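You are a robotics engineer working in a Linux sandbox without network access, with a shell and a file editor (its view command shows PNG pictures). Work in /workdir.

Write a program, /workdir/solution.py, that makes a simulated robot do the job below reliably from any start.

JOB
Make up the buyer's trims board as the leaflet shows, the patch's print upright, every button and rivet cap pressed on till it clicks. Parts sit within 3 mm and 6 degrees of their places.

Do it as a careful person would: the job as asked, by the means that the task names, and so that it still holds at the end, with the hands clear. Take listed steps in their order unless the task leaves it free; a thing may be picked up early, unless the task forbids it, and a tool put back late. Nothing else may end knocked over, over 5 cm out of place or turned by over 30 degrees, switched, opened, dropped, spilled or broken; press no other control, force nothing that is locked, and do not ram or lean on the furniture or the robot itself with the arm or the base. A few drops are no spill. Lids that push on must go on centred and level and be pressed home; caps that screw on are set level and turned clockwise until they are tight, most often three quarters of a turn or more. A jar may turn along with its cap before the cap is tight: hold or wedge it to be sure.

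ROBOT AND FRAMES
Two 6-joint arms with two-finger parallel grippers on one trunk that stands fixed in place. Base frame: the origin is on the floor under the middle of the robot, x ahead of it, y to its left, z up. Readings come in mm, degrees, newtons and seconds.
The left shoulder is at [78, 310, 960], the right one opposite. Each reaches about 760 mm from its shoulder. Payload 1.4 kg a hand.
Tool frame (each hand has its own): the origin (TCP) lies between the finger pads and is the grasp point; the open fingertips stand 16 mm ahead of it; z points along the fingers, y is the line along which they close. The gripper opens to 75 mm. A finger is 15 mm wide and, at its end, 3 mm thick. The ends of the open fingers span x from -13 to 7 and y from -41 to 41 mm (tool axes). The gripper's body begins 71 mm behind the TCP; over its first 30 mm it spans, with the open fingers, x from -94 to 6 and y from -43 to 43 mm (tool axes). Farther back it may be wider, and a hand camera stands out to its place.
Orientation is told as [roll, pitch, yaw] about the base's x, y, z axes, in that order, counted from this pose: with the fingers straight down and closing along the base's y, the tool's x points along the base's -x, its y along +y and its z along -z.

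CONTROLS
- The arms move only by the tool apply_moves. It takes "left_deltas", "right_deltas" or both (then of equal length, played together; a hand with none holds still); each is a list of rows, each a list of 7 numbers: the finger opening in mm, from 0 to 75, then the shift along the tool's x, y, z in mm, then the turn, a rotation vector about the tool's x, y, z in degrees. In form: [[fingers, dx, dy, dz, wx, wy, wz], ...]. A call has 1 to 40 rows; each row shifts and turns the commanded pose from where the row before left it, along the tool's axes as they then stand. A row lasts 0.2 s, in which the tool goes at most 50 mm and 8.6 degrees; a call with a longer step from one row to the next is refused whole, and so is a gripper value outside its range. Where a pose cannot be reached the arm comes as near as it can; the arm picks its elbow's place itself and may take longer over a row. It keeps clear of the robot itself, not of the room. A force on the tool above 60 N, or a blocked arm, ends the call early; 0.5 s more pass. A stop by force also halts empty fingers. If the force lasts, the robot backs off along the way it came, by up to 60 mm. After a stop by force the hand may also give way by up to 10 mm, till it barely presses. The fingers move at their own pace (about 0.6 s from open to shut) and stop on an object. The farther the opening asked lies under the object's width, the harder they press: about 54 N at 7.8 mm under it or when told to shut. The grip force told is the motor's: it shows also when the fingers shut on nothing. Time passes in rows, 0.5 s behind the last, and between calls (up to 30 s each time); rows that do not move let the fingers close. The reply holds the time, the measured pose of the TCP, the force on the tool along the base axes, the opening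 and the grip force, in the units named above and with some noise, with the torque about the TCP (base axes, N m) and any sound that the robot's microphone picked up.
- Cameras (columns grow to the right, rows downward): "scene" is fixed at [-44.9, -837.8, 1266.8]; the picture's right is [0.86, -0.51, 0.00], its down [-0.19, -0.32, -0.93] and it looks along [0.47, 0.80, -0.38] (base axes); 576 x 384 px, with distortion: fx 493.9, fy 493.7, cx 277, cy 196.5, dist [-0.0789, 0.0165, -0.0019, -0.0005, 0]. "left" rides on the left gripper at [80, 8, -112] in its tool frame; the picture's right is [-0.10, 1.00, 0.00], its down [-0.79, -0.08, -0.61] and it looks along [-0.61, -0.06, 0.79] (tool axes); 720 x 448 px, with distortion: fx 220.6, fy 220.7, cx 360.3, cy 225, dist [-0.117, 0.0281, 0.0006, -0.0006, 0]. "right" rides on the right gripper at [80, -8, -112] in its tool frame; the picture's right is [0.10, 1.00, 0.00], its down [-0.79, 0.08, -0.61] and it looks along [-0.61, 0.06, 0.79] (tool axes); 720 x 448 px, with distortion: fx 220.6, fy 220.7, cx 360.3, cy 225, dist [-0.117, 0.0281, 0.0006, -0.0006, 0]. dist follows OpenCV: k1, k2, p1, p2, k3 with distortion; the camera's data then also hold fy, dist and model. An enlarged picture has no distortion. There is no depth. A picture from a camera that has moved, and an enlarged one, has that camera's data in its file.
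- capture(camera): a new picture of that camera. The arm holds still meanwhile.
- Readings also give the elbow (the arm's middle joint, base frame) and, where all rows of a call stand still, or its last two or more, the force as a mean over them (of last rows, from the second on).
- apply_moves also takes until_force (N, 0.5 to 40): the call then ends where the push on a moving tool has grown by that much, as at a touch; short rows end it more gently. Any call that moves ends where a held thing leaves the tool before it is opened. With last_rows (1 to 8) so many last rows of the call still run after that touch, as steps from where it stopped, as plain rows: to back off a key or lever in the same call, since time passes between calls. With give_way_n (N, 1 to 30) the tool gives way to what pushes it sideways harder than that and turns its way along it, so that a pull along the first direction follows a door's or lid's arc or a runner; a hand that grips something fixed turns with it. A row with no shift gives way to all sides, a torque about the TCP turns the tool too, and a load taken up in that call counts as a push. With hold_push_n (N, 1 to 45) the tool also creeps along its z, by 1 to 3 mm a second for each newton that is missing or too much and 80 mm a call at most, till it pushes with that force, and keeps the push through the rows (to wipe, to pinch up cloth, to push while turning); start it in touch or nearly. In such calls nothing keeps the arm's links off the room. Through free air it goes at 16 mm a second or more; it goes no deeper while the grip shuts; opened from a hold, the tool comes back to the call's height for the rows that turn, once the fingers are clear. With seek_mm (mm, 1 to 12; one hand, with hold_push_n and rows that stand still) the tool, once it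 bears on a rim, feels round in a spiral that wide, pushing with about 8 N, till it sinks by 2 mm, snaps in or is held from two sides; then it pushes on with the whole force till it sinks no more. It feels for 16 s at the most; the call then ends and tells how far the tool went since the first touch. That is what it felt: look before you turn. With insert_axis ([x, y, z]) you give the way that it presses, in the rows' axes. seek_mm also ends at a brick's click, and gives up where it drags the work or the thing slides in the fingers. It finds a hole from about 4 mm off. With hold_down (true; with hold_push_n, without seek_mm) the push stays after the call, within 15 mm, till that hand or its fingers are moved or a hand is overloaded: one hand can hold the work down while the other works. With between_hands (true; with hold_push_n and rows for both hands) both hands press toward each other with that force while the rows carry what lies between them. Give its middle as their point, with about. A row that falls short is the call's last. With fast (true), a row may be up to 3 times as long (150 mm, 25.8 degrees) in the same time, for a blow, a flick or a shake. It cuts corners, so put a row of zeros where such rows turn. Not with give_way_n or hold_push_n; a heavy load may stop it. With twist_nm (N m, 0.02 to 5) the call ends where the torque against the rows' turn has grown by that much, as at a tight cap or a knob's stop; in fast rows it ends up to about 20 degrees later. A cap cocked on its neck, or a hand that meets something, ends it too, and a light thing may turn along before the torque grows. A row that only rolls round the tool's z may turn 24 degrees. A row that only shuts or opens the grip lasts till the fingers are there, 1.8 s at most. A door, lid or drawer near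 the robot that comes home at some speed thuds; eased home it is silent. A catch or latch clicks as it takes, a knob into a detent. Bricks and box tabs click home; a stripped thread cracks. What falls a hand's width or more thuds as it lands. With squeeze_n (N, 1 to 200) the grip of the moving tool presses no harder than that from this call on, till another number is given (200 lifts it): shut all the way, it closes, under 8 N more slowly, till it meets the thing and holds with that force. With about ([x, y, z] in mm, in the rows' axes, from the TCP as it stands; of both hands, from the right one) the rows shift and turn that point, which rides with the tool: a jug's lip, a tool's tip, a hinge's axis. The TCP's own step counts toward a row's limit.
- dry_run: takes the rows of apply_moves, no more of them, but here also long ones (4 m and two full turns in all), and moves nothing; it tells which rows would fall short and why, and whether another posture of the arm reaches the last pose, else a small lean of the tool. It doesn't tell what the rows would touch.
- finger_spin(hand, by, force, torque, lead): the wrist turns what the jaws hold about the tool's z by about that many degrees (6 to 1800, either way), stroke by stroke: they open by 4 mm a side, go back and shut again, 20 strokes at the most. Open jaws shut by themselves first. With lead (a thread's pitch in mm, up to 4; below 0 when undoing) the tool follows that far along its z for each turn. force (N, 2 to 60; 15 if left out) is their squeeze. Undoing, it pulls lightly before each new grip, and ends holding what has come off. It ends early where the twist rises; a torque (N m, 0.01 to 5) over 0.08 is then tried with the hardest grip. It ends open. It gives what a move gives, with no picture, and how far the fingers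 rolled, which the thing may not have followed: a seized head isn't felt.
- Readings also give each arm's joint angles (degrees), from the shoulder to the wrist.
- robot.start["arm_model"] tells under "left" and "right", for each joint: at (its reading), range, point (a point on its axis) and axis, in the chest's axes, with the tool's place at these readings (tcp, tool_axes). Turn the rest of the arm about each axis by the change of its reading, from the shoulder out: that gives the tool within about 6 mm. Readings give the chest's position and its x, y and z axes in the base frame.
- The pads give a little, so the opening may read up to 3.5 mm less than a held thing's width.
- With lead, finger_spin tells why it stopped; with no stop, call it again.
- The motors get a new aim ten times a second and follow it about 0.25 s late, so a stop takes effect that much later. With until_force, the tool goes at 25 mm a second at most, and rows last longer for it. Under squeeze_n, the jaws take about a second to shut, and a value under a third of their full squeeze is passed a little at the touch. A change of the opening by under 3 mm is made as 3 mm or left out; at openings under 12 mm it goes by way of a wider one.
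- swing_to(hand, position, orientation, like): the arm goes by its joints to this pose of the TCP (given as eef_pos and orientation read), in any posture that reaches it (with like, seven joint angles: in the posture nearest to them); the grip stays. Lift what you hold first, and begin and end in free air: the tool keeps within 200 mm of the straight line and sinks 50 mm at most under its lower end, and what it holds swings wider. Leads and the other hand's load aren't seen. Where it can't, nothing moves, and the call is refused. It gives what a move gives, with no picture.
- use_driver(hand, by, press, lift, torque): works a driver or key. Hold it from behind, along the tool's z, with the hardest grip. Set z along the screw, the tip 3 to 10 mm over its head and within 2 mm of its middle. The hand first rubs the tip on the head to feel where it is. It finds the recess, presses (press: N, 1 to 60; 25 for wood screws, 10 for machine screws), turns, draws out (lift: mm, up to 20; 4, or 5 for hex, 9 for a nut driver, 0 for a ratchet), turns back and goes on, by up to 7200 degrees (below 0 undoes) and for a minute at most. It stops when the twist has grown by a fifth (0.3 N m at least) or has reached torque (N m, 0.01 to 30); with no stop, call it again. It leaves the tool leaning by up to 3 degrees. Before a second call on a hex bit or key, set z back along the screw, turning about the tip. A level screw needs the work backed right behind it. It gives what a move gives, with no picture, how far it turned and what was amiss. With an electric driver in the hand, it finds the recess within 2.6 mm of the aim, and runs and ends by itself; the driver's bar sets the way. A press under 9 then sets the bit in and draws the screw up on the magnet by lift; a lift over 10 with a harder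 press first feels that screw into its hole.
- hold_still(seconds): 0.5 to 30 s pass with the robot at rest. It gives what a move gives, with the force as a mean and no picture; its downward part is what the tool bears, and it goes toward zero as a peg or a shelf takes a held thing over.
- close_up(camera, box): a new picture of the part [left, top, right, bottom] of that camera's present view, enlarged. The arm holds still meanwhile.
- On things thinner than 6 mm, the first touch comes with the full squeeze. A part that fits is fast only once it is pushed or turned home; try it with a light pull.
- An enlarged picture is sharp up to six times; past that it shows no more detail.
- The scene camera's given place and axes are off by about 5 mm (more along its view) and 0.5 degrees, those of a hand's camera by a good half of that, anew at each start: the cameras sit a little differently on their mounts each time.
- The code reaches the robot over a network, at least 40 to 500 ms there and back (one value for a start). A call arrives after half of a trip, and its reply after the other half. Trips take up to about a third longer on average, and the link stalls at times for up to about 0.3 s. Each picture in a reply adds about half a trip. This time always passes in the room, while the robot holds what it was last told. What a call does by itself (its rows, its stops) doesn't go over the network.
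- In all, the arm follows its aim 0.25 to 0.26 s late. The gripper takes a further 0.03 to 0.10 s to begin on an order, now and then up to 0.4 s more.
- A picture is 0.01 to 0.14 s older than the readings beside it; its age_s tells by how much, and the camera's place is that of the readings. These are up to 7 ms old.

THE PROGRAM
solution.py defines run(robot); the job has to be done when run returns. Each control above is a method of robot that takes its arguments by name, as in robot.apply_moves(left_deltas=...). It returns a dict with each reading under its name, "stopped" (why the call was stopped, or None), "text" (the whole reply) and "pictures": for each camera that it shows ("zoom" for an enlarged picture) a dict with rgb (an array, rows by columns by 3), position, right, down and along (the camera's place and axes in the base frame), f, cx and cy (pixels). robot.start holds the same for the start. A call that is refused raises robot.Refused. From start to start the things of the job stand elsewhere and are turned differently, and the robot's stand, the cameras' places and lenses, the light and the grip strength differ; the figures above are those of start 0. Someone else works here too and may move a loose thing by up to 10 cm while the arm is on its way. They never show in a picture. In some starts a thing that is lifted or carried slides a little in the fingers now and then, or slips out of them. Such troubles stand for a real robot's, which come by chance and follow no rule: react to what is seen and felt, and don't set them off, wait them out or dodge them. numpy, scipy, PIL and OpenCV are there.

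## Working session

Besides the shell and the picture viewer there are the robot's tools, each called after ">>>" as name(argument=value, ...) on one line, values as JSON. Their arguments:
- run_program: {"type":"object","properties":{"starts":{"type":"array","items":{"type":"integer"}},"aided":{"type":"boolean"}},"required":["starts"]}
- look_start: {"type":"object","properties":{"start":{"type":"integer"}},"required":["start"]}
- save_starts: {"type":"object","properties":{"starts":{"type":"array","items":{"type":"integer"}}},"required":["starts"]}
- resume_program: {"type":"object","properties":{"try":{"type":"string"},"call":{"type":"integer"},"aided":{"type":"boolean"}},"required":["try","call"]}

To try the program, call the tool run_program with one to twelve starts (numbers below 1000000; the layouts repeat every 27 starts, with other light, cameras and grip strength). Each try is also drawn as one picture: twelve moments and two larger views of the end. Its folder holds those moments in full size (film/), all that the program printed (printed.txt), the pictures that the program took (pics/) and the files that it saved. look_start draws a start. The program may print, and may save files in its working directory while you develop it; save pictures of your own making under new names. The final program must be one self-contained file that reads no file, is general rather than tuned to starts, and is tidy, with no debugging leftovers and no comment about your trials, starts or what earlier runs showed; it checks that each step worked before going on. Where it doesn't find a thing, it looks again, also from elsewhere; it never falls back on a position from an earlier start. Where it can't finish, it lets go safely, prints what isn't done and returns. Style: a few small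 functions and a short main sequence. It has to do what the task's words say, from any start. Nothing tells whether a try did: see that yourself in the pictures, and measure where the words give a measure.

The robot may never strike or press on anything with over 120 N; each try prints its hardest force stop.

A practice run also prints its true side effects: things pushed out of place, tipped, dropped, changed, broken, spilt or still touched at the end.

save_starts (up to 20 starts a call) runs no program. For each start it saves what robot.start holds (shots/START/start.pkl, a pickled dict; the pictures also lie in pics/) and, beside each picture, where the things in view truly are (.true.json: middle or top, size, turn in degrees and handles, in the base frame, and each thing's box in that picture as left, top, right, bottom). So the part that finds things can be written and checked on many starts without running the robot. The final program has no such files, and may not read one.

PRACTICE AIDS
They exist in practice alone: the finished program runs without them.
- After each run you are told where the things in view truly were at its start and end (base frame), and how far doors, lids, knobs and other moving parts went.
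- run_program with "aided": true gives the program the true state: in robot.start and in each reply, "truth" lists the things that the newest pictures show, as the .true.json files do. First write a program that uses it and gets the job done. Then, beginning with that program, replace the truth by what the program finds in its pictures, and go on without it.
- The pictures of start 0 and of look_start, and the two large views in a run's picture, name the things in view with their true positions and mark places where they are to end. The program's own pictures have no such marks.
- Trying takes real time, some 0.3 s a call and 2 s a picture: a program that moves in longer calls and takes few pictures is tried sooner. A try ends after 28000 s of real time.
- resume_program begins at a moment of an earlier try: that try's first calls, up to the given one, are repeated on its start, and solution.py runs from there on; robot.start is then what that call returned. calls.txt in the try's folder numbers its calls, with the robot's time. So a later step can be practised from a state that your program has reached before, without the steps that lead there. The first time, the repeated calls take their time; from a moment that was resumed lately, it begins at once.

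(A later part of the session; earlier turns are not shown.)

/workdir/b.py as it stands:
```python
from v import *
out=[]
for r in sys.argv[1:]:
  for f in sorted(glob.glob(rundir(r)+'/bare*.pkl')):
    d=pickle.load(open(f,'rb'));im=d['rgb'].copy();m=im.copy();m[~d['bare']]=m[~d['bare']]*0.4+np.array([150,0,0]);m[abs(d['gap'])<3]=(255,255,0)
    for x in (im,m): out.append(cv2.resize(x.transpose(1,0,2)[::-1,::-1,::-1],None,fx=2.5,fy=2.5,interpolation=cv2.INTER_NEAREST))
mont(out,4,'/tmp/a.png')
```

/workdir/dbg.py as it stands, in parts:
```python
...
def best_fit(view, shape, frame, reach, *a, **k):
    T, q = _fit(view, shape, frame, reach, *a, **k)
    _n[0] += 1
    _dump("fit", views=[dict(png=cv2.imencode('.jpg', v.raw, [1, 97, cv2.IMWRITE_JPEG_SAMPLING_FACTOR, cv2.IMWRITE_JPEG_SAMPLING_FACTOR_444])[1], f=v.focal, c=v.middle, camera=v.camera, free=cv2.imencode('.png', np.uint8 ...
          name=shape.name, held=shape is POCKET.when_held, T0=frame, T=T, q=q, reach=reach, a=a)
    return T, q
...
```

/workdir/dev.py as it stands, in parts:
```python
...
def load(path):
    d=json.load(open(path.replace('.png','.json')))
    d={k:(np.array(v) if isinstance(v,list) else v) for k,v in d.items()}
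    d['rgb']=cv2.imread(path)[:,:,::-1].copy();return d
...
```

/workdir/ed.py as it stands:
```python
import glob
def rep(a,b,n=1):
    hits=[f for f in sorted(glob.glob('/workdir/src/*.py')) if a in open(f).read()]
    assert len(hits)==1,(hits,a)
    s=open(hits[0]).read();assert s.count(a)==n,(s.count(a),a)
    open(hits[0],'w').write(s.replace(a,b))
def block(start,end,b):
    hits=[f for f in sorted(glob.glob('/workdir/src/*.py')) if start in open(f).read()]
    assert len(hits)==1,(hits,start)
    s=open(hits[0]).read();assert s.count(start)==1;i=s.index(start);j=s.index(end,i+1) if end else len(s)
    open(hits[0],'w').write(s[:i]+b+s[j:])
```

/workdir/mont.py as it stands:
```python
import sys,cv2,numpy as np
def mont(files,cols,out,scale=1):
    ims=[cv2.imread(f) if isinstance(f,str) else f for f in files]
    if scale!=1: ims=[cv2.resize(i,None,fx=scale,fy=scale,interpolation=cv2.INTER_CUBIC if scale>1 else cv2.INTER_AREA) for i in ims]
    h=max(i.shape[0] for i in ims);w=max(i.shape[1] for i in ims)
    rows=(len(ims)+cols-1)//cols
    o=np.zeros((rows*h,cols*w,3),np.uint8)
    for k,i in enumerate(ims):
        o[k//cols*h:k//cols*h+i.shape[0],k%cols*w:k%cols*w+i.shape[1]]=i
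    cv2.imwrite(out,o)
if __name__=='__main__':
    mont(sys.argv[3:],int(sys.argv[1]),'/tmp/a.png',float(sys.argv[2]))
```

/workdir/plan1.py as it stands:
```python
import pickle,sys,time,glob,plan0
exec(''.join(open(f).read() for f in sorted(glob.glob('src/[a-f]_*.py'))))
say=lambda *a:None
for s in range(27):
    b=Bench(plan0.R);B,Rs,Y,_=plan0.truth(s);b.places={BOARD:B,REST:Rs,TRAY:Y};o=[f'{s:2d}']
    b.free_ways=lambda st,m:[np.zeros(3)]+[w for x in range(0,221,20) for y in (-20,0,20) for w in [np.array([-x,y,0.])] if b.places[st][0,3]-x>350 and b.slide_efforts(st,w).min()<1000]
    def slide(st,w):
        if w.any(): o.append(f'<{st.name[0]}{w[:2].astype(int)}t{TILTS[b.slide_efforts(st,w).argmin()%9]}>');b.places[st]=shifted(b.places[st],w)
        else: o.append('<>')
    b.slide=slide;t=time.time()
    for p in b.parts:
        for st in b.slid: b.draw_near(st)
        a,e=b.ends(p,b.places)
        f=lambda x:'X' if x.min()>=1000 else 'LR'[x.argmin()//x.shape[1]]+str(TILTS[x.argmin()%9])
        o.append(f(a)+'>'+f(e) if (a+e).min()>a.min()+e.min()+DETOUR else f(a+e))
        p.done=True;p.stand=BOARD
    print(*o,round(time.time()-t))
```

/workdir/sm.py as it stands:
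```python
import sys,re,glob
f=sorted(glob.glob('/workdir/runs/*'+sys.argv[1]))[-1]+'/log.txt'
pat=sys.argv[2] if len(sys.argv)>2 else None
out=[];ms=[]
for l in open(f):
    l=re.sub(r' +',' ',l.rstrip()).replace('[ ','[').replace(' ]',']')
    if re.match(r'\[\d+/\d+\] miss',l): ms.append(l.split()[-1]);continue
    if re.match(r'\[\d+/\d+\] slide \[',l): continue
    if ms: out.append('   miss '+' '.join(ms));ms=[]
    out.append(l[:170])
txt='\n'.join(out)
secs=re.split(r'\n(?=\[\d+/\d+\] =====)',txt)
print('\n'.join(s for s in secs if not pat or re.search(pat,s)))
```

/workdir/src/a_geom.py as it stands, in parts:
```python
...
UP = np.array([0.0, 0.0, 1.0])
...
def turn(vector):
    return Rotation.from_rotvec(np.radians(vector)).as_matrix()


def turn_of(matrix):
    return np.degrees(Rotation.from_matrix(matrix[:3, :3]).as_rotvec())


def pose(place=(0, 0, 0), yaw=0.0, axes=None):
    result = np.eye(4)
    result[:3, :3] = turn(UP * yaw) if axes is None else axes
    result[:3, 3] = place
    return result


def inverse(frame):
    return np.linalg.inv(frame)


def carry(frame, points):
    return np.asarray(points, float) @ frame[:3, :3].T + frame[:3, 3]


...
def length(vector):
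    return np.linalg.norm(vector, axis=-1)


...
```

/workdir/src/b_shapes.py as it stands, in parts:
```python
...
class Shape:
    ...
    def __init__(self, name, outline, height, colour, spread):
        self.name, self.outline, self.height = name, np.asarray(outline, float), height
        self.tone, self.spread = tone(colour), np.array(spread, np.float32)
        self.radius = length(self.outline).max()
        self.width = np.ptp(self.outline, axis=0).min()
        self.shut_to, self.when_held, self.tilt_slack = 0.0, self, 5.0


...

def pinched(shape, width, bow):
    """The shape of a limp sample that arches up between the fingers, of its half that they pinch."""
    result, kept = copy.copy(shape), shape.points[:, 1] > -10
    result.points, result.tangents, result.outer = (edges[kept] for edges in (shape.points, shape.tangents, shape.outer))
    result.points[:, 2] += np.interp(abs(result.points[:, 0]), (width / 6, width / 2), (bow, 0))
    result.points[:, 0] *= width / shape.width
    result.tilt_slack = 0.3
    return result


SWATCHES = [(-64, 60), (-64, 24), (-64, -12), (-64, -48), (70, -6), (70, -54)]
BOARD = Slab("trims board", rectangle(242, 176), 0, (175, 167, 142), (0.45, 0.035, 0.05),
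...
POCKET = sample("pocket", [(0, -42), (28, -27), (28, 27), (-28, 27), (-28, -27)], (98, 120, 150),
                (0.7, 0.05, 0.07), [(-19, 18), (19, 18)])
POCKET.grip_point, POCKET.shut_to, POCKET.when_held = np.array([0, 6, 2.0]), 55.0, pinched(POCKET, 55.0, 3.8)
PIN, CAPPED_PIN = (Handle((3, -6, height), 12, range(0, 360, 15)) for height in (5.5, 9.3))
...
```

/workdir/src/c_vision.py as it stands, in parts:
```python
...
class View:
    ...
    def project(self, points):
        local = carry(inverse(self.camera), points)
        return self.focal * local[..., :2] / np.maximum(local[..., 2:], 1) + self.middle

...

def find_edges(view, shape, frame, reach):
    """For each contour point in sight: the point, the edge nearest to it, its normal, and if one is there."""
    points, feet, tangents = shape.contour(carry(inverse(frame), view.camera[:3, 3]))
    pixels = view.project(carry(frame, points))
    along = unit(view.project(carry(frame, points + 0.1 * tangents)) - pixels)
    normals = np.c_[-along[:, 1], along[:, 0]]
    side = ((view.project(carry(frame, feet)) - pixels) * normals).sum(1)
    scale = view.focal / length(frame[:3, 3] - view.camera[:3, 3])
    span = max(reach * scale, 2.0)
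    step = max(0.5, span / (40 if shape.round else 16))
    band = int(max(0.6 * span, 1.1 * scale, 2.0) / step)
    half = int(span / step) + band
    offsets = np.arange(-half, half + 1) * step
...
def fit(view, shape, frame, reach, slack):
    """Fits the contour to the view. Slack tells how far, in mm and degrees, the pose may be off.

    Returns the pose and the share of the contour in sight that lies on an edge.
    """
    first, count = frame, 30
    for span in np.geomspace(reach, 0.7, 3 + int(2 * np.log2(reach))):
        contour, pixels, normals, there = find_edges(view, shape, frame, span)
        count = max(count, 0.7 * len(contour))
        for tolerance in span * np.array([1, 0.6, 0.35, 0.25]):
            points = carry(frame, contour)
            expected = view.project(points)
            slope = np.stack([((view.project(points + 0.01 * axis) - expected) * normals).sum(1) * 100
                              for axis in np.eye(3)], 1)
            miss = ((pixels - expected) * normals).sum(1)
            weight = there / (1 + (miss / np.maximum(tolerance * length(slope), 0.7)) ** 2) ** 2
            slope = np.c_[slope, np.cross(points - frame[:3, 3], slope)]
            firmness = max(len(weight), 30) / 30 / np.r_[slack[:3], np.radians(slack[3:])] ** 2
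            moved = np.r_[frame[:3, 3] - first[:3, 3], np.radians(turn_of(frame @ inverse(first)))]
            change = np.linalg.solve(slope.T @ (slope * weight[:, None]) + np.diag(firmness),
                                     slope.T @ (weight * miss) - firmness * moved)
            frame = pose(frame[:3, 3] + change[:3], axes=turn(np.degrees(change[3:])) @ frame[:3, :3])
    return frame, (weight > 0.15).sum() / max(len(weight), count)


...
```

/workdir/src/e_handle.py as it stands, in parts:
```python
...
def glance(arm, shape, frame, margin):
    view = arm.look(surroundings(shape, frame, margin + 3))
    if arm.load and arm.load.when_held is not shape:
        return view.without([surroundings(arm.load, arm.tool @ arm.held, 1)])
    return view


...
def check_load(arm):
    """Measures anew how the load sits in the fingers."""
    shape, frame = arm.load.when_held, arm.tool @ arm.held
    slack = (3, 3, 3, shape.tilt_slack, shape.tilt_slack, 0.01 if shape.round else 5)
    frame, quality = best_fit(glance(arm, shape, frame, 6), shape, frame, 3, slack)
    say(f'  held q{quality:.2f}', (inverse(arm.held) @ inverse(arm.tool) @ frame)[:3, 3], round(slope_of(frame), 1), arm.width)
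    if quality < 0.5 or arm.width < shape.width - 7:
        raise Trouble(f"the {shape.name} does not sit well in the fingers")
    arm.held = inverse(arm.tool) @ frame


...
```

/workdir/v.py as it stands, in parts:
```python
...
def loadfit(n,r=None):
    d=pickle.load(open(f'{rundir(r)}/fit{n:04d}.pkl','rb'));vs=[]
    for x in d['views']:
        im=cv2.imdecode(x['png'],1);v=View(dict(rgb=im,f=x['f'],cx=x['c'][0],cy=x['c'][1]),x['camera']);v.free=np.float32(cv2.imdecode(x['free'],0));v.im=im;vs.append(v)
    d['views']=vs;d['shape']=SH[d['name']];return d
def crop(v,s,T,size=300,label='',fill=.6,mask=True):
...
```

>>> run_program(starts=[7,9,12,18])

```text
start 7: the program ran to its end; ended at 1318 s after 866 calls; force stops 0; side effects: trims pocket is still touched; picture: runs/033_start7/film.png
truly, at the start (base frame, mm): trims board middle [531.0, 94.0, 753.0], turned -95.0 degrees; button fly sample middle [561.0, 466.0, 753.0], turned -84.0 degrees; zip sample middle [568.0, 402.0, 755.0], turned -84.0 degrees; waistband patch middle [629.0, 324.0, 753.0], turned -84.0 degrees; pocket sample middle [535.0, 314.0, 753.0], turned -84.0 degrees; sample spool middle [586.0, -131.0, 761.0], turned -115.0 degrees; sample spool middle [523.0, -267.0, 761.0], turned -115.0 degrees; fly button middle [444.0, -175.0, 756.0], turned -115.0 degrees; fly button middle [486.0, -85.0, 756.0], turned -115.0 degrees; fly button middle [423.0, -221.0, 756.0], turned -115.0 degrees; fly button middle [465.0, -130.0, 756.0], turned -115.0 degrees; rivet board middle [509.0, -178.0, 744.0], turned -115.0 degrees
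truly, at the end (base frame, mm): trims board middle [331.0, 84.0, 753.0], turned -96.0 degrees; button fly sample middle [347.0, 176.0, 748.0], turned -96.0 degrees; zip sample middle [340.0, 123.0, 750.0], turned -96.0 degrees; waistband patch middle [628.0, 324.0, 753.0], turned -84.0 degrees; pocket sample middle [286.0, 73.0, 748.0], turned -79.0 degrees; sample spool middle [315.0, -6.0, 764.0], turned -79.0 degrees; sample spool middle [267.0, -1.0, 764.0], turned -58.0 degrees; fly button middle [401.0, 171.0, 755.0], turned -75.0 degrees; fly button middle [365.0, 175.0, 755.0], turned -84.0 degrees; fly button middle [329.0, 179.0, 755.0], turned -63.0 degrees; fly button middle [294.0, 183.0, 755.0], turned -72.0 degrees; rivet cap middle [408.0, 116.0, 754.0], turned -84.0 degrees; rivet cap middle [275.0, 131.0, 754.0], turned -65.0 degrees; rivet cap middle [382.0, 52.0, 754.0], turned -76.0 degrees; rivet cap middle [324.0, 82.0, 754.0], turned -66.0 degrees; rivet cap middle [320.0, 44.0, 754.0], turned -66.0 degrees
CRASH ^^^^^^^^^^^^^^^^^^^^^^^^^^^^^^^^^^^^^^^^^^^^^^^^^^^^^^
  File "solution.py", line 688, in home_in
    raise Trouble(f"the {arm.side} hand does not come to rest where it should")
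<run_path>.Trouble: the left hand does not come to rest where it should

start 9: the program ran to its end; ended at 1399 s after 881 calls; force stops 0; side effects: none; picture: runs/033_start9/film.png
truly, at the start (base frame, mm): trims board middle [352.0, -28.0, 750.0], turned 79.0 degrees; button fly sample middle [540.0, 347.0, 750.0], turned -91.0 degrees; zip sample middle [539.0, 282.0, 752.0], turned -91.0 degrees; waistband patch middle [589.0, 197.0, 750.0], turned -91.0 degrees; pocket sample middle [496.0, 199.0, 750.0], turned -91.0 degrees; sample spool middle [445.0, -244.0, 758.0], turned -110.0 degrees; sample spool middle [394.0, -385.0, 758.0], turned -110.0 degrees; fly button middle [307.0, -301.0, 753.0], turned -110.0 degrees; fly button middle [341.0, -207.0, 753.0], turned -110.0 degrees; fly button middle [290.0, -348.0, 753.0], turned -110.0 degrees; fly button middle [324.0, -254.0, 753.0], turned -110.0 degrees; rivet cap middle [393.0, -225.0, 752.0], turned -110.0 degrees; rivet cap middle [376.0, -272.0, 752.0], turned -110.0 degrees; rivet cap middle [359.0, -320.0, 752.0], turned -110.0 degrees; rivet cap middle [342.0, -367.0, 752.0], turned -110.0 degrees; rivet cap middle [428.0, -291.0, 752.0], turned -110.0 degrees
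truly, at the end (base frame, mm): trims board middle [352.0, -26.0, 750.0], turned 80.0 degrees; button fly sample middle [329.0, -116.0, 745.0], turned 80.0 degrees; zip sample middle [340.0, -63.0, 747.0], turned 80.0 degrees; waistband patch middle [308.0, 38.0, 745.0], turned 80.0 degrees; pocket sample middle [386.0, -8.0, 745.0], turned 80.0 degrees; sample spool middle [375.0, 64.0, 761.0], turned -70.0 degrees; sample spool middle [423.0, 55.0, 761.0], turned -52.0 degrees; fly button middle [276.0, -107.0, 753.0], turned -69.0 degrees; fly button middle [312.0, -114.0, 753.0], turned -89.0 degrees; fly button middle [347.0, -120.0, 753.0], turned -68.0 degrees; fly button middle [383.0, -127.0, 753.0], turned -92.0 degrees; rivet cap middle [273.0, -52.0, 752.0], turned -78.0 degrees; rivet cap middle [405.0, -76.0, 752.0], turned -82.0 degrees; rivet cap middle [303.0, 10.0, 752.0], turned -54.0 degrees; rivet cap middle [313.0, 66.0, 752.0], turned -41.0 degrees; rivet cap middle [359.0, -24.0, 752.0], turned -69.0 degrees
not done: ['pocket']

start 12: the program ran to its end; ended at 1845 s after 1099 calls; force stops 0; side effects: none; picture: runs/033_start12/film.png
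truly, at the start (base frame, mm): trims board middle [562.0, -124.0, 765.0], turned -97.0 degrees; button fly sample middle [668.0, 257.0, 765.0], turned -134.0 degrees; zip sample middle [622.0, 210.0, 767.0], turned -134.0 degrees; waistband patch middle [600.0, 114.0, 765.0], turned -134.0 degrees; pocket sample middle [536.0, 177.0, 764.0], turned -134.0 degrees; sample spool middle [540.0, -364.0, 773.0], turned -121.0 degrees; sample spool middle [463.0, -493.0, 773.0], turned -121.0 degrees; fly button middle [394.0, -394.0, 768.0], turned -121.0 degrees; fly button middle [445.0, -308.0, 768.0], turned -121.0 degrees; fly button middle [369.0, -437.0, 768.0], turned -121.0 degrees; fly button middle [419.0, -351.0, 768.0], turned -121.0 degrees; rivet cap middle [492.0, -336.0, 767.0], turned -121.0 degrees; rivet cap middle [467.0, -379.0, 767.0], turned -121.0 degrees; rivet cap middle [441.0, -422.0, 767.0], turned -121.0 degrees; rivet cap middle [416.0, -465.0, 767.0], turned -121.0 degrees; rivet cap middle [514.0, -407.0, 767.0], turned -121.0 degrees
truly, at the end (base frame, mm): trims board middle [557.0, -115.0, 765.0], turned -102.0 degrees; button fly sample middle [582.0, -25.0, 760.0], turned -103.0 degrees; zip sample middle [571.0, -78.0, 762.0], turned -103.0 degrees; waistband patch middle [600.0, 114.0, 765.0], turned -134.0 degrees; pocket sample middle [522.0, -131.0, 760.0], turned -103.0 degrees; sample spool middle [531.0, -203.0, 776.0], turned -102.0 degrees; sample spool middle [484.0, -193.0, 776.0], turned -80.0 degrees; fly button middle [636.0, -37.0, 767.0], turned -78.0 degrees; fly button middle [601.0, -29.0, 767.0], turned -91.0 degrees; fly button middle [566.0, -21.0, 767.0], turned -63.0 degrees; fly button middle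 [530.0, -13.0, 767.0], turned -76.0 degrees; rivet cap middle [637.0, -92.0, 766.0], turned -94.0 degrees; rivet cap middle [506.0, -63.0, 766.0], turned -73.0 degrees; rivet cap middle [605.0, -153.0, 766.0], turned -87.0 degrees; rivet cap middle [593.0, -209.0, 766.0], turned -91.0 degrees; rivet cap middle [551.0, -117.0, 766.0], turned -83.0 degrees
not done: ['patch', 'rivet cap']

start 18: the program ran to its end; ended at 1418 s after 934 calls; force stops 0; side effects: none; picture: runs/033_start18/film.png
truly, at the start (base frame, mm): trims board middle [427.0, 149.0, 758.0], turned 13.0 degrees; button fly sample middle [527.0, 528.0, 758.0], turned -106.0 degrees; zip sample middle [510.0, 466.0, 760.0], turned -106.0 degrees; waistband patch middle [537.0, 371.0, 758.0], turned -106.0 degrees; pocket sample middle [447.0, 396.0, 758.0], turned -106.0 degrees; sample spool middle [544.0, -68.0, 766.0], turned -105.0 degrees; sample spool middle [505.0, -212.0, 766.0], turned -105.0 degrees; fly button middle [412.0, -135.0, 762.0], turned -105.0 degrees; fly button middle [438.0, -39.0, 762.0], turned -105.0 degrees; fly button middle [399.0, -184.0, 762.0], turned -105.0 degrees; fly button middle [425.0, -87.0, 762.0], turned -105.0 degrees; rivet board middle [476.0, -127.0, 749.0], turned -105.0 degrees
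truly, at the end (base frame, mm): trims board middle [385.0, 156.0, 758.0], turned 5.0 degrees; button fly sample middle [230.0, -228.0, 741.0], turned -138.0 degrees; zip sample middle [307.0, 429.0, 743.0], turned 22.0 degrees; waistband patch middle [434.0, 215.0, 753.0], turned 5.0 degrees; pocket sample middle [329.0, 282.0, 741.0], turned 6.0 degrees; sample spool middle [477.0, 158.0, 769.0], turned -87.0 degrees; sample spool middle [481.0, 110.0, 769.0], turned -76.0 degrees; fly button middle [286.0, 207.0, 761.0], turned -68.0 degrees; fly button middle [404.0, -56.0, 762.0], turned -123.0 degrees; fly button middle [293.0, 135.0, 761.0], turned -65.0 degrees; fly button middle [296.0, 99.0, 761.0], turned -78.0 degrees; rivet cap middle [339.0, 225.0, 760.0], turned -75.0 degrees; rivet cap middle [351.0, 91.0, 760.0], turned -81.0 degrees; rivet cap middle [407.0, 213.0, 760.0], turned -66.0 degrees; rivet cap middle [463.0, 218.0, 760.0], turned -63.0 degrees; rivet cap middle [389.0, 150.0, 760.0], turned -75.0 degrees
not done: ['pocket', 'zip', 'fly', 'silver button']
```

```bash
cd /workdir; python3 sm.py 033_start7 'TROUBLE|pocket|put back|TIME' | grep -v '^ [A-Za-z~^]'; echo; python3 sm.py 033_start12 'TROUBLE|pocket|put back|TIME'
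```

```text
[7/46] ===== pocket [22. -24.]
[7/46] ===== work trims board 2246
[8/52] way [-220. 0. 0.]
[8/52] grip left yaw 75 tilt 15 1.1
   miss 3.59 0.22 0.48
[12/64] gripped [0.53 0.86 0.21] 2.8
[28/97] TEXT apply_moves left hand out of reach, approached as far as the arm can: row 3 (row 3: the arm would meet the robot's body; short by 4.0 mm and 0.0 degrees)
[29/98] slid [-220.1 -0.82 -0.] [-1.01 0.54 -0.12] -97 [5.6 -1.2 4.3]
[30/102] grip left yaw 90 tilt 15 0.7
   miss 1.06 0.29 0.31
[34/116] gripped [-1.66 0.48 -0.65] 54.6
[36/121] held q0.62 [-1.63 -0.07 4.13] 0.7 54.6
   miss 1.93 0.34
[40/128] held q0.59 [-1.45 -0.92 3.32] 0.3 54.6
[40/128] lowered [0.13 0.75 11.29 0.03 -2.1 11.38] 4.0
   miss 1.29 0.62
[44/135] held q0.50 [-1.18 -1.19 2.12] 0.1 54.6
[44/135] lowered [0.32 -0.37 13.32 0.24 -2.91 13.24] 4.0
   miss 1.31 0.82
[48/142] held q0.43 [-1.35 1.72 0.36] 0.0 54.6
[48/142] TROUBLE the pocket does not sit well in the fingers
[49/144] held q0.43 [-1.43 1.68 0.61] 1.6 54.6
[49/144] LOST
[50/153] ===== patch [55. 55.]
[50/153] grip left yaw 0 tilt 10 1000.1
[50/153] TROUBLE neither arm reaches there
[51/158] grip left yaw 0 tilt 10 1000.1
[51/158] TROUBLE neither arm reaches there
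[52/163] grip left yaw 0 tilt 10 1000.1
[52/163] TROUBLE neither arm reaches there
[53/168] grip left yaw 0 tilt 10 1000.1
[53/168] TROUBLE neither arm reaches there
[54/173] grip left yaw 0 tilt 10 1000.1
[54/173] TROUBLE neither arm reaches there
[55/178] grip left yaw 0 tilt 10 1000.1
[55/178] TROUBLE neither arm reaches there
[292/836] ===== put back trims board [-220.1 -0.82 0.]
[293/843] way [220. -40. 0.]
[293/843] grip left yaw 75 tilt 15 2.4
   miss 0.76 2.99 2.93 2.97 2.77 2.97 5.13 2.98 12.14
[305/866] Traceback (most recent call last):
<run_path>.Trouble: the left hand does not come to rest where it should

[305/866] TIME 1372 {'swing_to': 71, 'n_swing_to': 74, 'apply_moves': 1097, 'n_apply_moves': 467, 'close_up': 173, 'n_close_up': 325}

[7/46] ===== pocket [22. -24.]
[38/122] ===== work sample rest 1062
[39/127] way [0. 0. 0.]
[39/127] grip right yaw 180 tilt 10 1000.1
[39/127] TROUBLE neither arm reaches there
[41/135] ===== work sample rest 1085
[42/141] way [0. 0. 0.]
[42/141] grip right yaw 180 tilt 10 1000.1
[42/141] TROUBLE neither arm reaches there
[43/148] ===== work sample rest 1096
[44/154] way [0. 0. 0.]
[44/154] grip right yaw 180 tilt 10 1000.1
[44/154] TROUBLE neither arm reaches there
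[45/161] ===== work sample rest 1097
[46/167] way [0. 0. 0.]
[46/167] grip right yaw 180 tilt 10 1000.1
[46/167] TROUBLE neither arm reaches there
[47/174] ===== work sample rest 1090
[48/180] way [0. 0. 0.]
[48/180] grip right yaw 180 tilt 10 1000.1
[48/180] TROUBLE neither arm reaches there
[49/187] ===== work sample rest 1095
[50/193] way [0. 0. 0.]
[50/193] grip right yaw 180 tilt 10 1000.1
[50/193] TROUBLE neither arm reaches there
[64/238] ===== work sample rest 1071
[65/243] way [0. 0. 0.]
[65/243] grip right yaw 90 tilt 10 1000.3
[65/243] TROUBLE neither arm reaches there
[312/1056] ===== put back trims board [-145.19 6. 0.]
[314/1061] way [140. 0. 0.]
[314/1061] grip right yaw 120 tilt 20 3.1
   miss 0.76 0.2
[318/1071] gripped [-0.19 0.79 -0.28] 10.7
[329/1093] slid [138.97 0.99 -0.] [0.18 0.73 -0.04] -99 [-11.1 -2.2 9.]
[330/1099] TIME 2385 {'swing_to': 120, 'n_swing_to': 127, 'apply_moves': 1983, 'n_apply_moves': 607, 'close_up': 246, 'n_close_up': 365}
```

```bash
cd /workdir && python3 sm.py 033_start12 'work trims'; echo; python3 sm.py 033_start9 'TROUBLE|pocket|put back' ; echo; python3 sm.py 033_start18 'TROUBLE|pocket|put back' | uniq -f1 | head -120; python3 v.py 033_start7 440 34 36 40 44; cp /tmp/a.png /tmp/b.png; sed -i "s|/bare\*.pkl'))|/bare*.pkl'))[:int(os.environ.get('N',9))]|" b.py;  N=2 python3 b.py 033_start12 033_start18
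```

```text
[7/46] ===== work trims board 2266
[9/50] way [-140. 0. 0.]
[9/50] grip right yaw 120 tilt 20 3.5
   miss 3.82 0.51 0.39
[14/62] gripped [-0.73 0.02 -0.84] 2.6
[25/84] slid [-145.19 6. -0.] [-0.81 0.27 -0.41] -94 [3.7 0.1 3.8]
[26/88] grip left yaw 90 tilt 30 13.6
   miss 3.3 0.32 0.33
[30/104] gripped [-2.03 0.88 -2.09] 56.0
[32/109] held q0.66 [-0.03 5.54 0.82] 2.6 54.8
   miss 1.15 0.61
[36/116] held q0.57 [-0.15 0.63 0.31] 0.1 54.8
[36/116] lowered [-0.16 1.41 7.07 -0.16 1.2 7.11] 2.5
[38/121] seat [-0.8 1.2 -0.04 -0.84 -0.41 -0.08]

[7/46] ===== pocket [22. -24.]
[9/50] spot [329.51 209.87 730.57] 160 10.043336182561667 1134
[9/50] grip left yaw 90 tilt 10 0.6
   miss 3.4 0.21 0.71
[13/66] gripped [-0.42 -0.06 -0.43] 53.2
[13/79] ===== work sample rest 1054
[14/84] way [-40. 0. 0.]
[14/84] grip left yaw 90 tilt 10 0.2
   miss 1.69 0.61 0.44
[18/96] gripped [-0.56 0.61 -0.81] 31.5
[22/104] slid [-45.75 6.31 -0.] [-1. -2.13 -1.09] -92 [4.9 -0.6 5.4]
[23/108] grip left yaw -90 tilt 10 0.3
   miss 1.7 0.57 0.94
[30/122] gripped [-1.65 0.4 -0.03] 55.5
[33/127] held q0.59 [0.04 2.18 2.05] 0.4 55.5
   miss 0.59
[36/132] held q0.49 [-1.7 -10.08 -4.17] 0.5 55.5
[36/132] TROUBLE the pocket does not sit well in the fingers
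[37/134] held q0.50 [-0.06 -0.74 7.72] 1.8 55.5
[40/142] held q0.45 [-0.36 -1.35 1.14] 1.4 55.5
[40/142] TROUBLE the pocket does not sit well in the fingers
[41/144] held q0.49 [-0.46 -0.59 2.2] 1.9 55.5
[41/144] LOST
[41/146] TEXT apply_moves heard: thud
[298/854] ===== put back sample rest [-45.75 6.31 0.]
[299/861] way [20. 0. 0.]
[299/861] grip left yaw 90 tilt 10 0.1
   miss 0.55 0.38
[302/871] gripped [-1.45 -0.02 -0.24] 31.5
[304/875] slid [17.99 1.66 0.] [-1.84 -1.69 -0.48] -92 [-7.2 1.2 8.]
[305/881] TIME 1345 {'swing_to': 78, 'n_swing_to': 76, 'apply_moves': 1044, 'n_apply_moves': 492, 'close_up': 192, 'n_close_up': 313}

[7/46] ===== pocket [22. -24.]
[7/46] ===== work trims board 256
[8/52] way [-100. -60. 0.]
[8/52] grip left yaw 300 tilt 10 0.1
   miss 2.53 0.25 0.76
[12/64] gripped [-1.35 1.11 0.09] 2.4
[21/82] slid [-97.73 -62.08 0.] [-1.44 1.58 -0.61] 10 [4. 0.3 7.1]
[23/91] spot [329.81 283.72 740.9] 0 8.79852990577415 2052
[23/91] grip left yaw 90 tilt 5 0.5
   miss 0.35 0.94
[26/103] gripped [-0.15 -0.01 -0.09] 55.1
[26/117] grip left yaw -90 tilt 10 0.1
   miss 0.77 0.97
[29/129] gripped [-0.33 -0.54 0.55] 56.8
[31/134] held q0.22 [-5.91 -17.92 -5.57] 1.8 56.8
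[31/134] TROUBLE the pocket does not sit well in the fingers
[32/136] held q0.23 [-6.21 -4.97 -3.95] 2.6 56.8
[32/136] LOST
[54/213] ===== zip [-40. 6.]
[55/218] spot [304.7 432.77 740.55] 20 14.491196106926896 432
[55/218] grip left yaw 90 tilt 10 0.7
   miss 0.57 0.66
[58/230] gripped [-3.18 -0.45 -2.18] 27.5
[58/234] TEXT apply_moves stopped in row 13 (left hand): the held thing left the tool; the commanded pose is now the measured one
[58/234] TROUBLE the left arm stopped in row 13 (left hand): the held thing left the tool; the commanded pose is now the measured one
[59/236] held q0.76 [-1.21 5.51 -4.99] 44.6 0.3
[59/236] LOST
[60/245] ===== fly [-94. 6.]
[61/249] spot [254.73 -142.3 740.82] -140 19.204583389190223 306
[61/249] grip left yaw 90 tilt 20 5.1
   miss 0.38 1.49 0.5
[65/262] gripped [-0.96 1.38 -0.02] 39.1
[65/274] grip right yaw 90 tilt 10 0.2
[67/284] TROUBLE the fly is not where it was expected
[68/292] grip right yaw 90 tilt 10 0.2
[68/298] TROUBLE the fly is not where it was expected
[69/305] grip right yaw 90 tilt 10 0.2
[69/311] TROUBLE the fly is not where it was expected
[70/318] grip right yaw 90 tilt 10 0.2
[70/324] TROUBLE the fly is not where it was expected
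[71/331] grip right yaw 90 tilt 10 0.2
[71/337] TROUBLE the fly is not where it was expected
[86/382] ===== silver button [-94. 24.]
[86/382] grip right yaw 0 tilt 10 0.4
   miss 1.61 0.33 0.79
[94/396] gripped [-0.29 0.77 -0.02] 0.0
[96/401] held q0.35 [1.21 -2.26 1.28] 0.9 0.0
[96/401] TROUBLE the silver button does not sit well in the fingers
[97/403] held q0.30 [-0.35 3.29 -5.94] 1.7 0.0
[97/403] LOST
[256/897] ===== put back trims board [-97.73 -62.08 0.]
[257/904] way [60. 60. 0.]
[257/904] grip left yaw 315 tilt 10 0.1
   miss 0.42 0.27
[260/914] gripped [0.19 0.13 -0.05] 10.9
[267/928] slid [57.24 68.62 -0.] [-0.23 0.01 -0.16] 3 [-4.2 0.6 5.6]
[268/934] TIME 1174 {'swing_to': 104, 'n_swing_to': 103, 'apply_moves': 877, 'n_apply_moves': 528, 'close_up': 161, 'n_close_up': 303}
```

View /tmp/b.png

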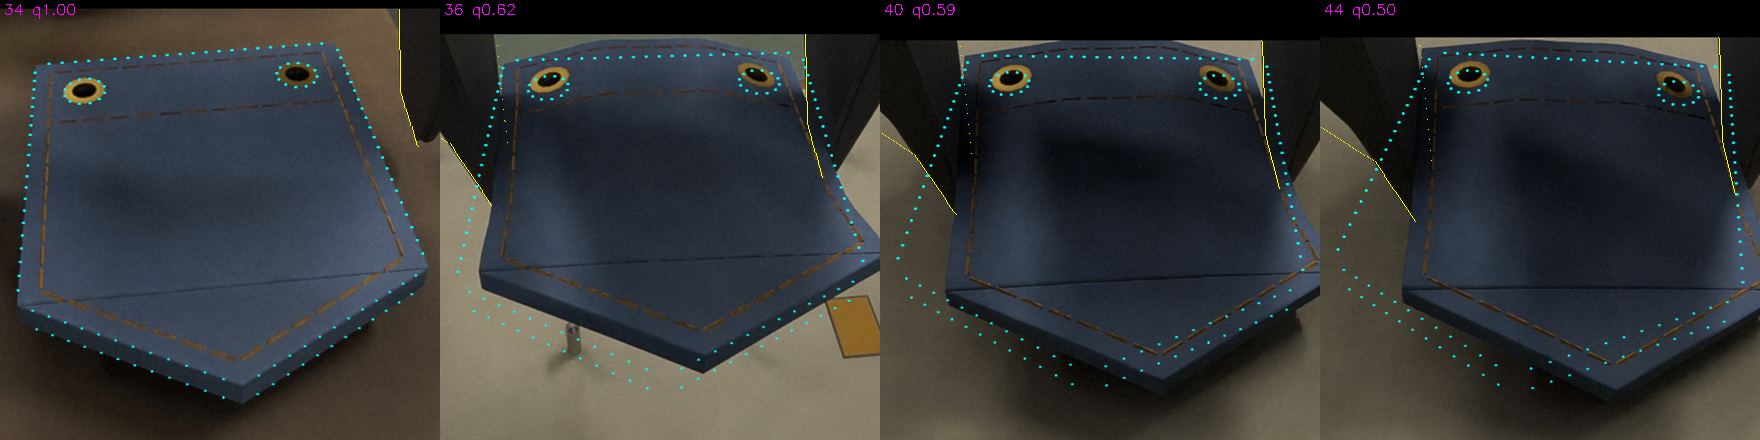

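View /tmp/a.png

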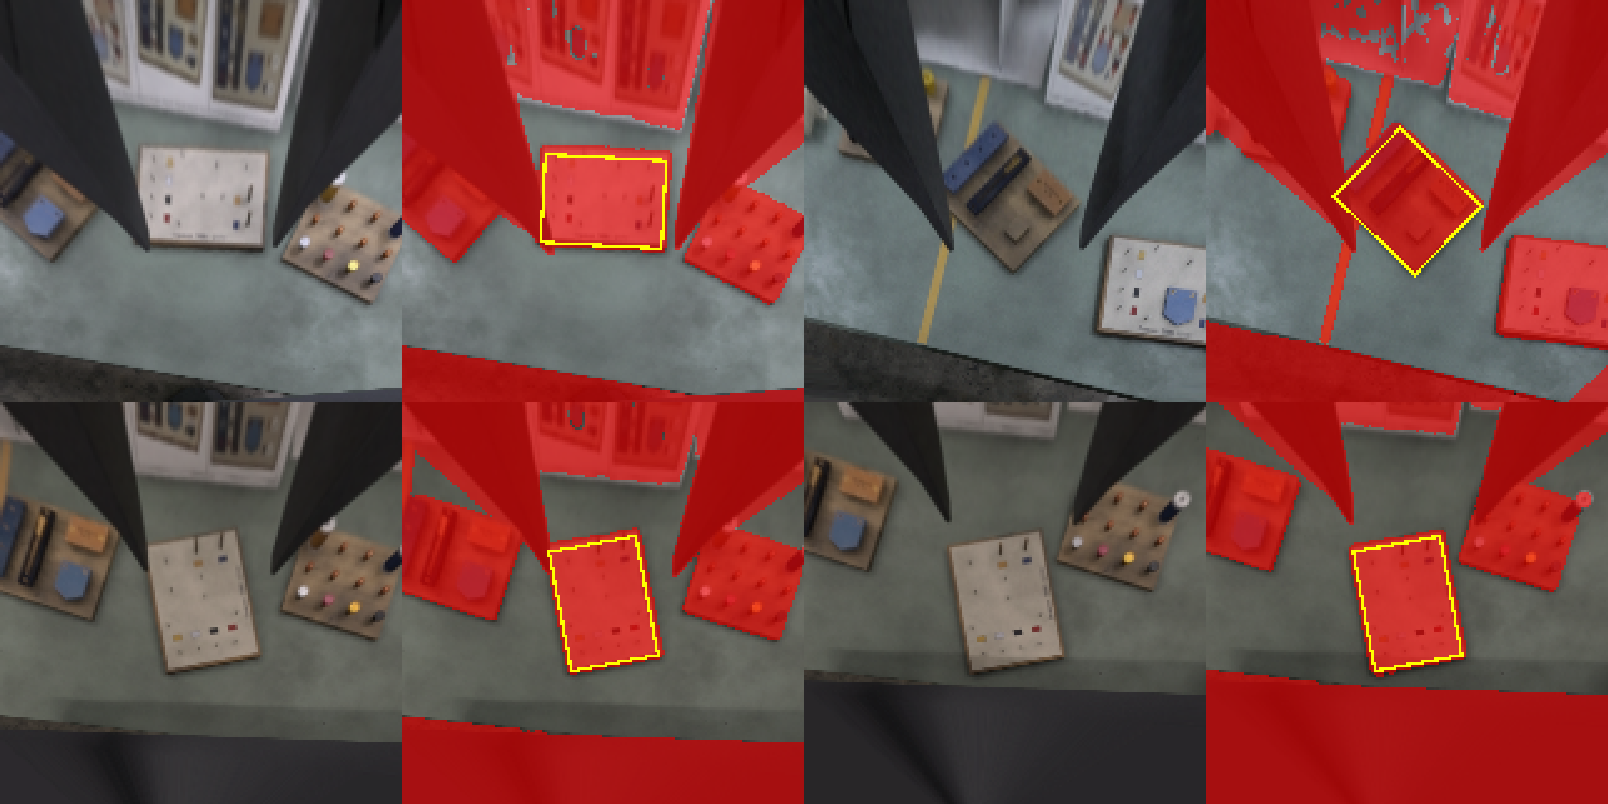

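```bash
cd /workdir && python3 - <<'E'
from ed import *
block('def pinched(','SWATCHES =','''def pinch_bends(points):
    """How points of the limp pocket move as it arches, narrows and droops between the fingers."""
    x, y, _ = points.T
    arch, fading = np.interp(abs(x), (9, 28), (1, 0)), np.interp(y, (-27, 8), (0, 1))
    rises = [4 * arch * fading, 1.5 * arch * (1 - fading), 2 * (y + 10).clip(None, 0) / 30, x * (1 - fading) / 28]
    draws = [x * fading / 50, x * np.interp(y, (-27, 4, 27), (0, 1, 0)) / 40]
    return np.dstack([np.outer(rise, UP) for rise in rises] + [np.outer(draw, (1, 0, 0)) for draw in draws])


''')
rep("POCKET.grip_point, POCKET.shut_to, POCKET.when_held = np.array([0, 6, 2.0]), 55.0, pinched(POCKET, 55.0, 3.8)","POCKET.grip_point, POCKET.shut_to, POCKET.bends = np.array([0, 6, 2.0]), 55.0, pinch_bends")
rep('''        self.shut_to, self.when_held, self.tilt_slack = 0.0, self, 5.0
''','''        self.shut_to, self.tilt_slack = 0.0, 5.0

    def bends(self, points):
        return np.zeros(points.shape + (0,))
''')
rep("arm.load.when_held is not shape","arm.load is not shape")
rep("arm.load.when_held, arm.tool","arm.load, arm.tool")
rep("def find_edges(view, shape, frame, reach):","def find_edges(view, shape, frame, bend, reach):")
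rep('''    pixels = view.project(carry(frame, points))
    along''','''    points, feet = (edge + shape.bends(points) @ bend for edge in (points, feet))
    pixels = view.project(carry(frame, points))
    along''')
block('    first, count = frame, 30','    return frame, (weight','''    first, count, bend = frame, 30, np.zeros(shape.bends(shape.cloud).shape[2])
    firmness = 1 / np.r_[slack[:3], np.radians(slack[3:]), bend + 1] ** 2
    for span in np.geomspace(reach, 0.7, 3 + int(2 * np.log2(reach))):
        contour, pixels, normals, there = find_edges(view, shape, frame, bend, span)
        count, bends = max(count, 0.7 * len(contour)), shape.bends(contour)
        for tolerance in span * np.array([1, 0.6, 0.35, 0.25]):
            points = carry(frame, contour)
            expected = view.project(points)
            slope = np.stack([((view.project(points + 0.01 * axis) - expected) * normals).sum(1) * 100
                              for axis in np.eye(3)], 1)
            miss = ((pixels - expected) * normals).sum(1)
            weight = there / (1 + (miss / np.maximum(tolerance * length(slope), 0.7)) ** 2) ** 2
            slope = np.c_[slope, np.cross(points - frame[:3, 3], slope), np.einsum("ni,nik->nk", slope @ frame[:3, :3], bends)]
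            moved = np.r_[frame[:3, 3] - first[:3, 3], np.radians(turn_of(frame @ inverse(first))), bend]
            pull = firmness * max(len(weight) / 30, 1)
            change = np.linalg.solve(slope.T @ (slope * weight[:, None]) + np.diag(pull), slope.T @ (weight * miss) - pull * moved)
            frame = pose(frame[:3, 3] + change[:3], axes=turn(np.degrees(change[3:6])) @ frame[:3, :3])
            contour, bend = contour + bends @ change[6:], bend + change[6:]
''')
s=open('dbg.py').read().replace(' held=shape is POCKET.when_held,','');open('dbg.py','w').write(s)
E
cat > t9.py <<'E'
from v import *
import v as V
out=[];_fe=V.find_edges;last=[0]
def fe(view,s,T,b,r): last[0]=b;return _fe(view,s,T,b,r)
V.find_edges=fe;_f=V.fit;B={}
def f(*a): T,q=_f(*a);B[q]=last[0];return T,q
V.fit=f
for r,n,m in (('032_start19',20,20),('031_start7',49,49),('031_start19',68,68),('031_start19',74,74),('031_start7',56,56),('033_start7',34,34),('033_start7',36,36),('033_start7',40,36),('033_start9',33,33),('033_start9',36,33),('033_start12',32,32),('033_start12',36,32)):
    d=loadfit(n,r);v=d['views'][0];e=loadfit(m,r);T0=v.camera@inverse(e['views'][0].camera)@e['T0']
    T,q=best_fit(v,POCKET,T0,3,(3,3,3,5,5,5));E=inverse(T0)@T;print(n,round(q,2),(carry(E,POCKET.holes)-POCKET.holes).ravel(),turn_of(E),B[q])
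    s=copy.copy(POCKET);s.points=s.points+s.bends(s.points)@B[q]
    out.append(crop(v,s,T,450))
mont(out,4,'/tmp/a.png')
E
python3 t9.py
```

```text
20 0.89 [-0.9   0.86 -0.85 -0.91  1.02 -0.67] [-1.55 -0.27  0.23] [ 1.16 -0.15 -0.53 -0.41 -0.14 -0.89]
49 0.56 [ 1.88  4.15 -3.89  1.87  3.34 -4.28] [-9.65  0.69 -1.17] [ 0.17 -0.95  0.9   0.49 -2.89 -2.02]
68 0.72 [ 0.3   4.41 -3.59  0.27  4.7  -2.18] [ 0.62 -2.13  0.45] [ 2.43 -0.12  0.21 -0.31 -1.23 -0.29]
74 0.95 [ 2.17 -4.8   8.91  2.14 -6.28  8.97] [13.23 -0.35 -2.22] [-0.17  0.37 -0.1   0.12  0.05 -0.52]
56 0.98 [ 1.   -4.55  8.18  1.   -4.66  8.17] [ 0.07  0.01 -0.16] [-0.17  1.15 -1.02  0.17  0.64 -0.29]
34 1.0 [-0.04 -0.19 -0.11 -0.04 -0.25 -0.09] [-0.48 -0.04 -0.09] [ 0.    0.04  0.31  0.04  0.04 -0.27]
36 0.82 [-0.37  1.78  3.16 -0.45  1.87  0.68] [-1.37  3.73  0.19] [ 1.25  0.44 -0.72 -2.01 -0.33 -0.73]
40 0.8 [-0.47  1.83  6.95 -0.66  2.29  3.16] [2.69 5.73 0.57] [ 1.15 -0.64 -0.41  0.37 -0.24 -0.31]
33 0.7 [ 0.09  0.05  0.21  0.09 -0.26  0.44] [-4.86 -0.33 -0.49] [ 0.99 -0.36 -0.95 -0.13  0.07 -0.42]
36 0.63 [ 0.11 -0.93  4.62  0.11 -1.09  4.51] [ 3.59  0.17 -0.25] [ 1.05 -0.06 -0.6  -1.07  0.18 -0.98]
32 0.59 [-0.1   0.67 -0.4  -0.1   0.7  -0.18] [-4.63 -0.34  0.04] [ 0.11 -0.15  1.25  0.15 -0.01 -0.21]
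36 0.86 [-0.15  2.51  1.98 -0.16  3.3   1.78] [-0.43  0.29  1.19] [ 1.22 -1.33 -0.51 -2.09 -1.18 -0.58]
```

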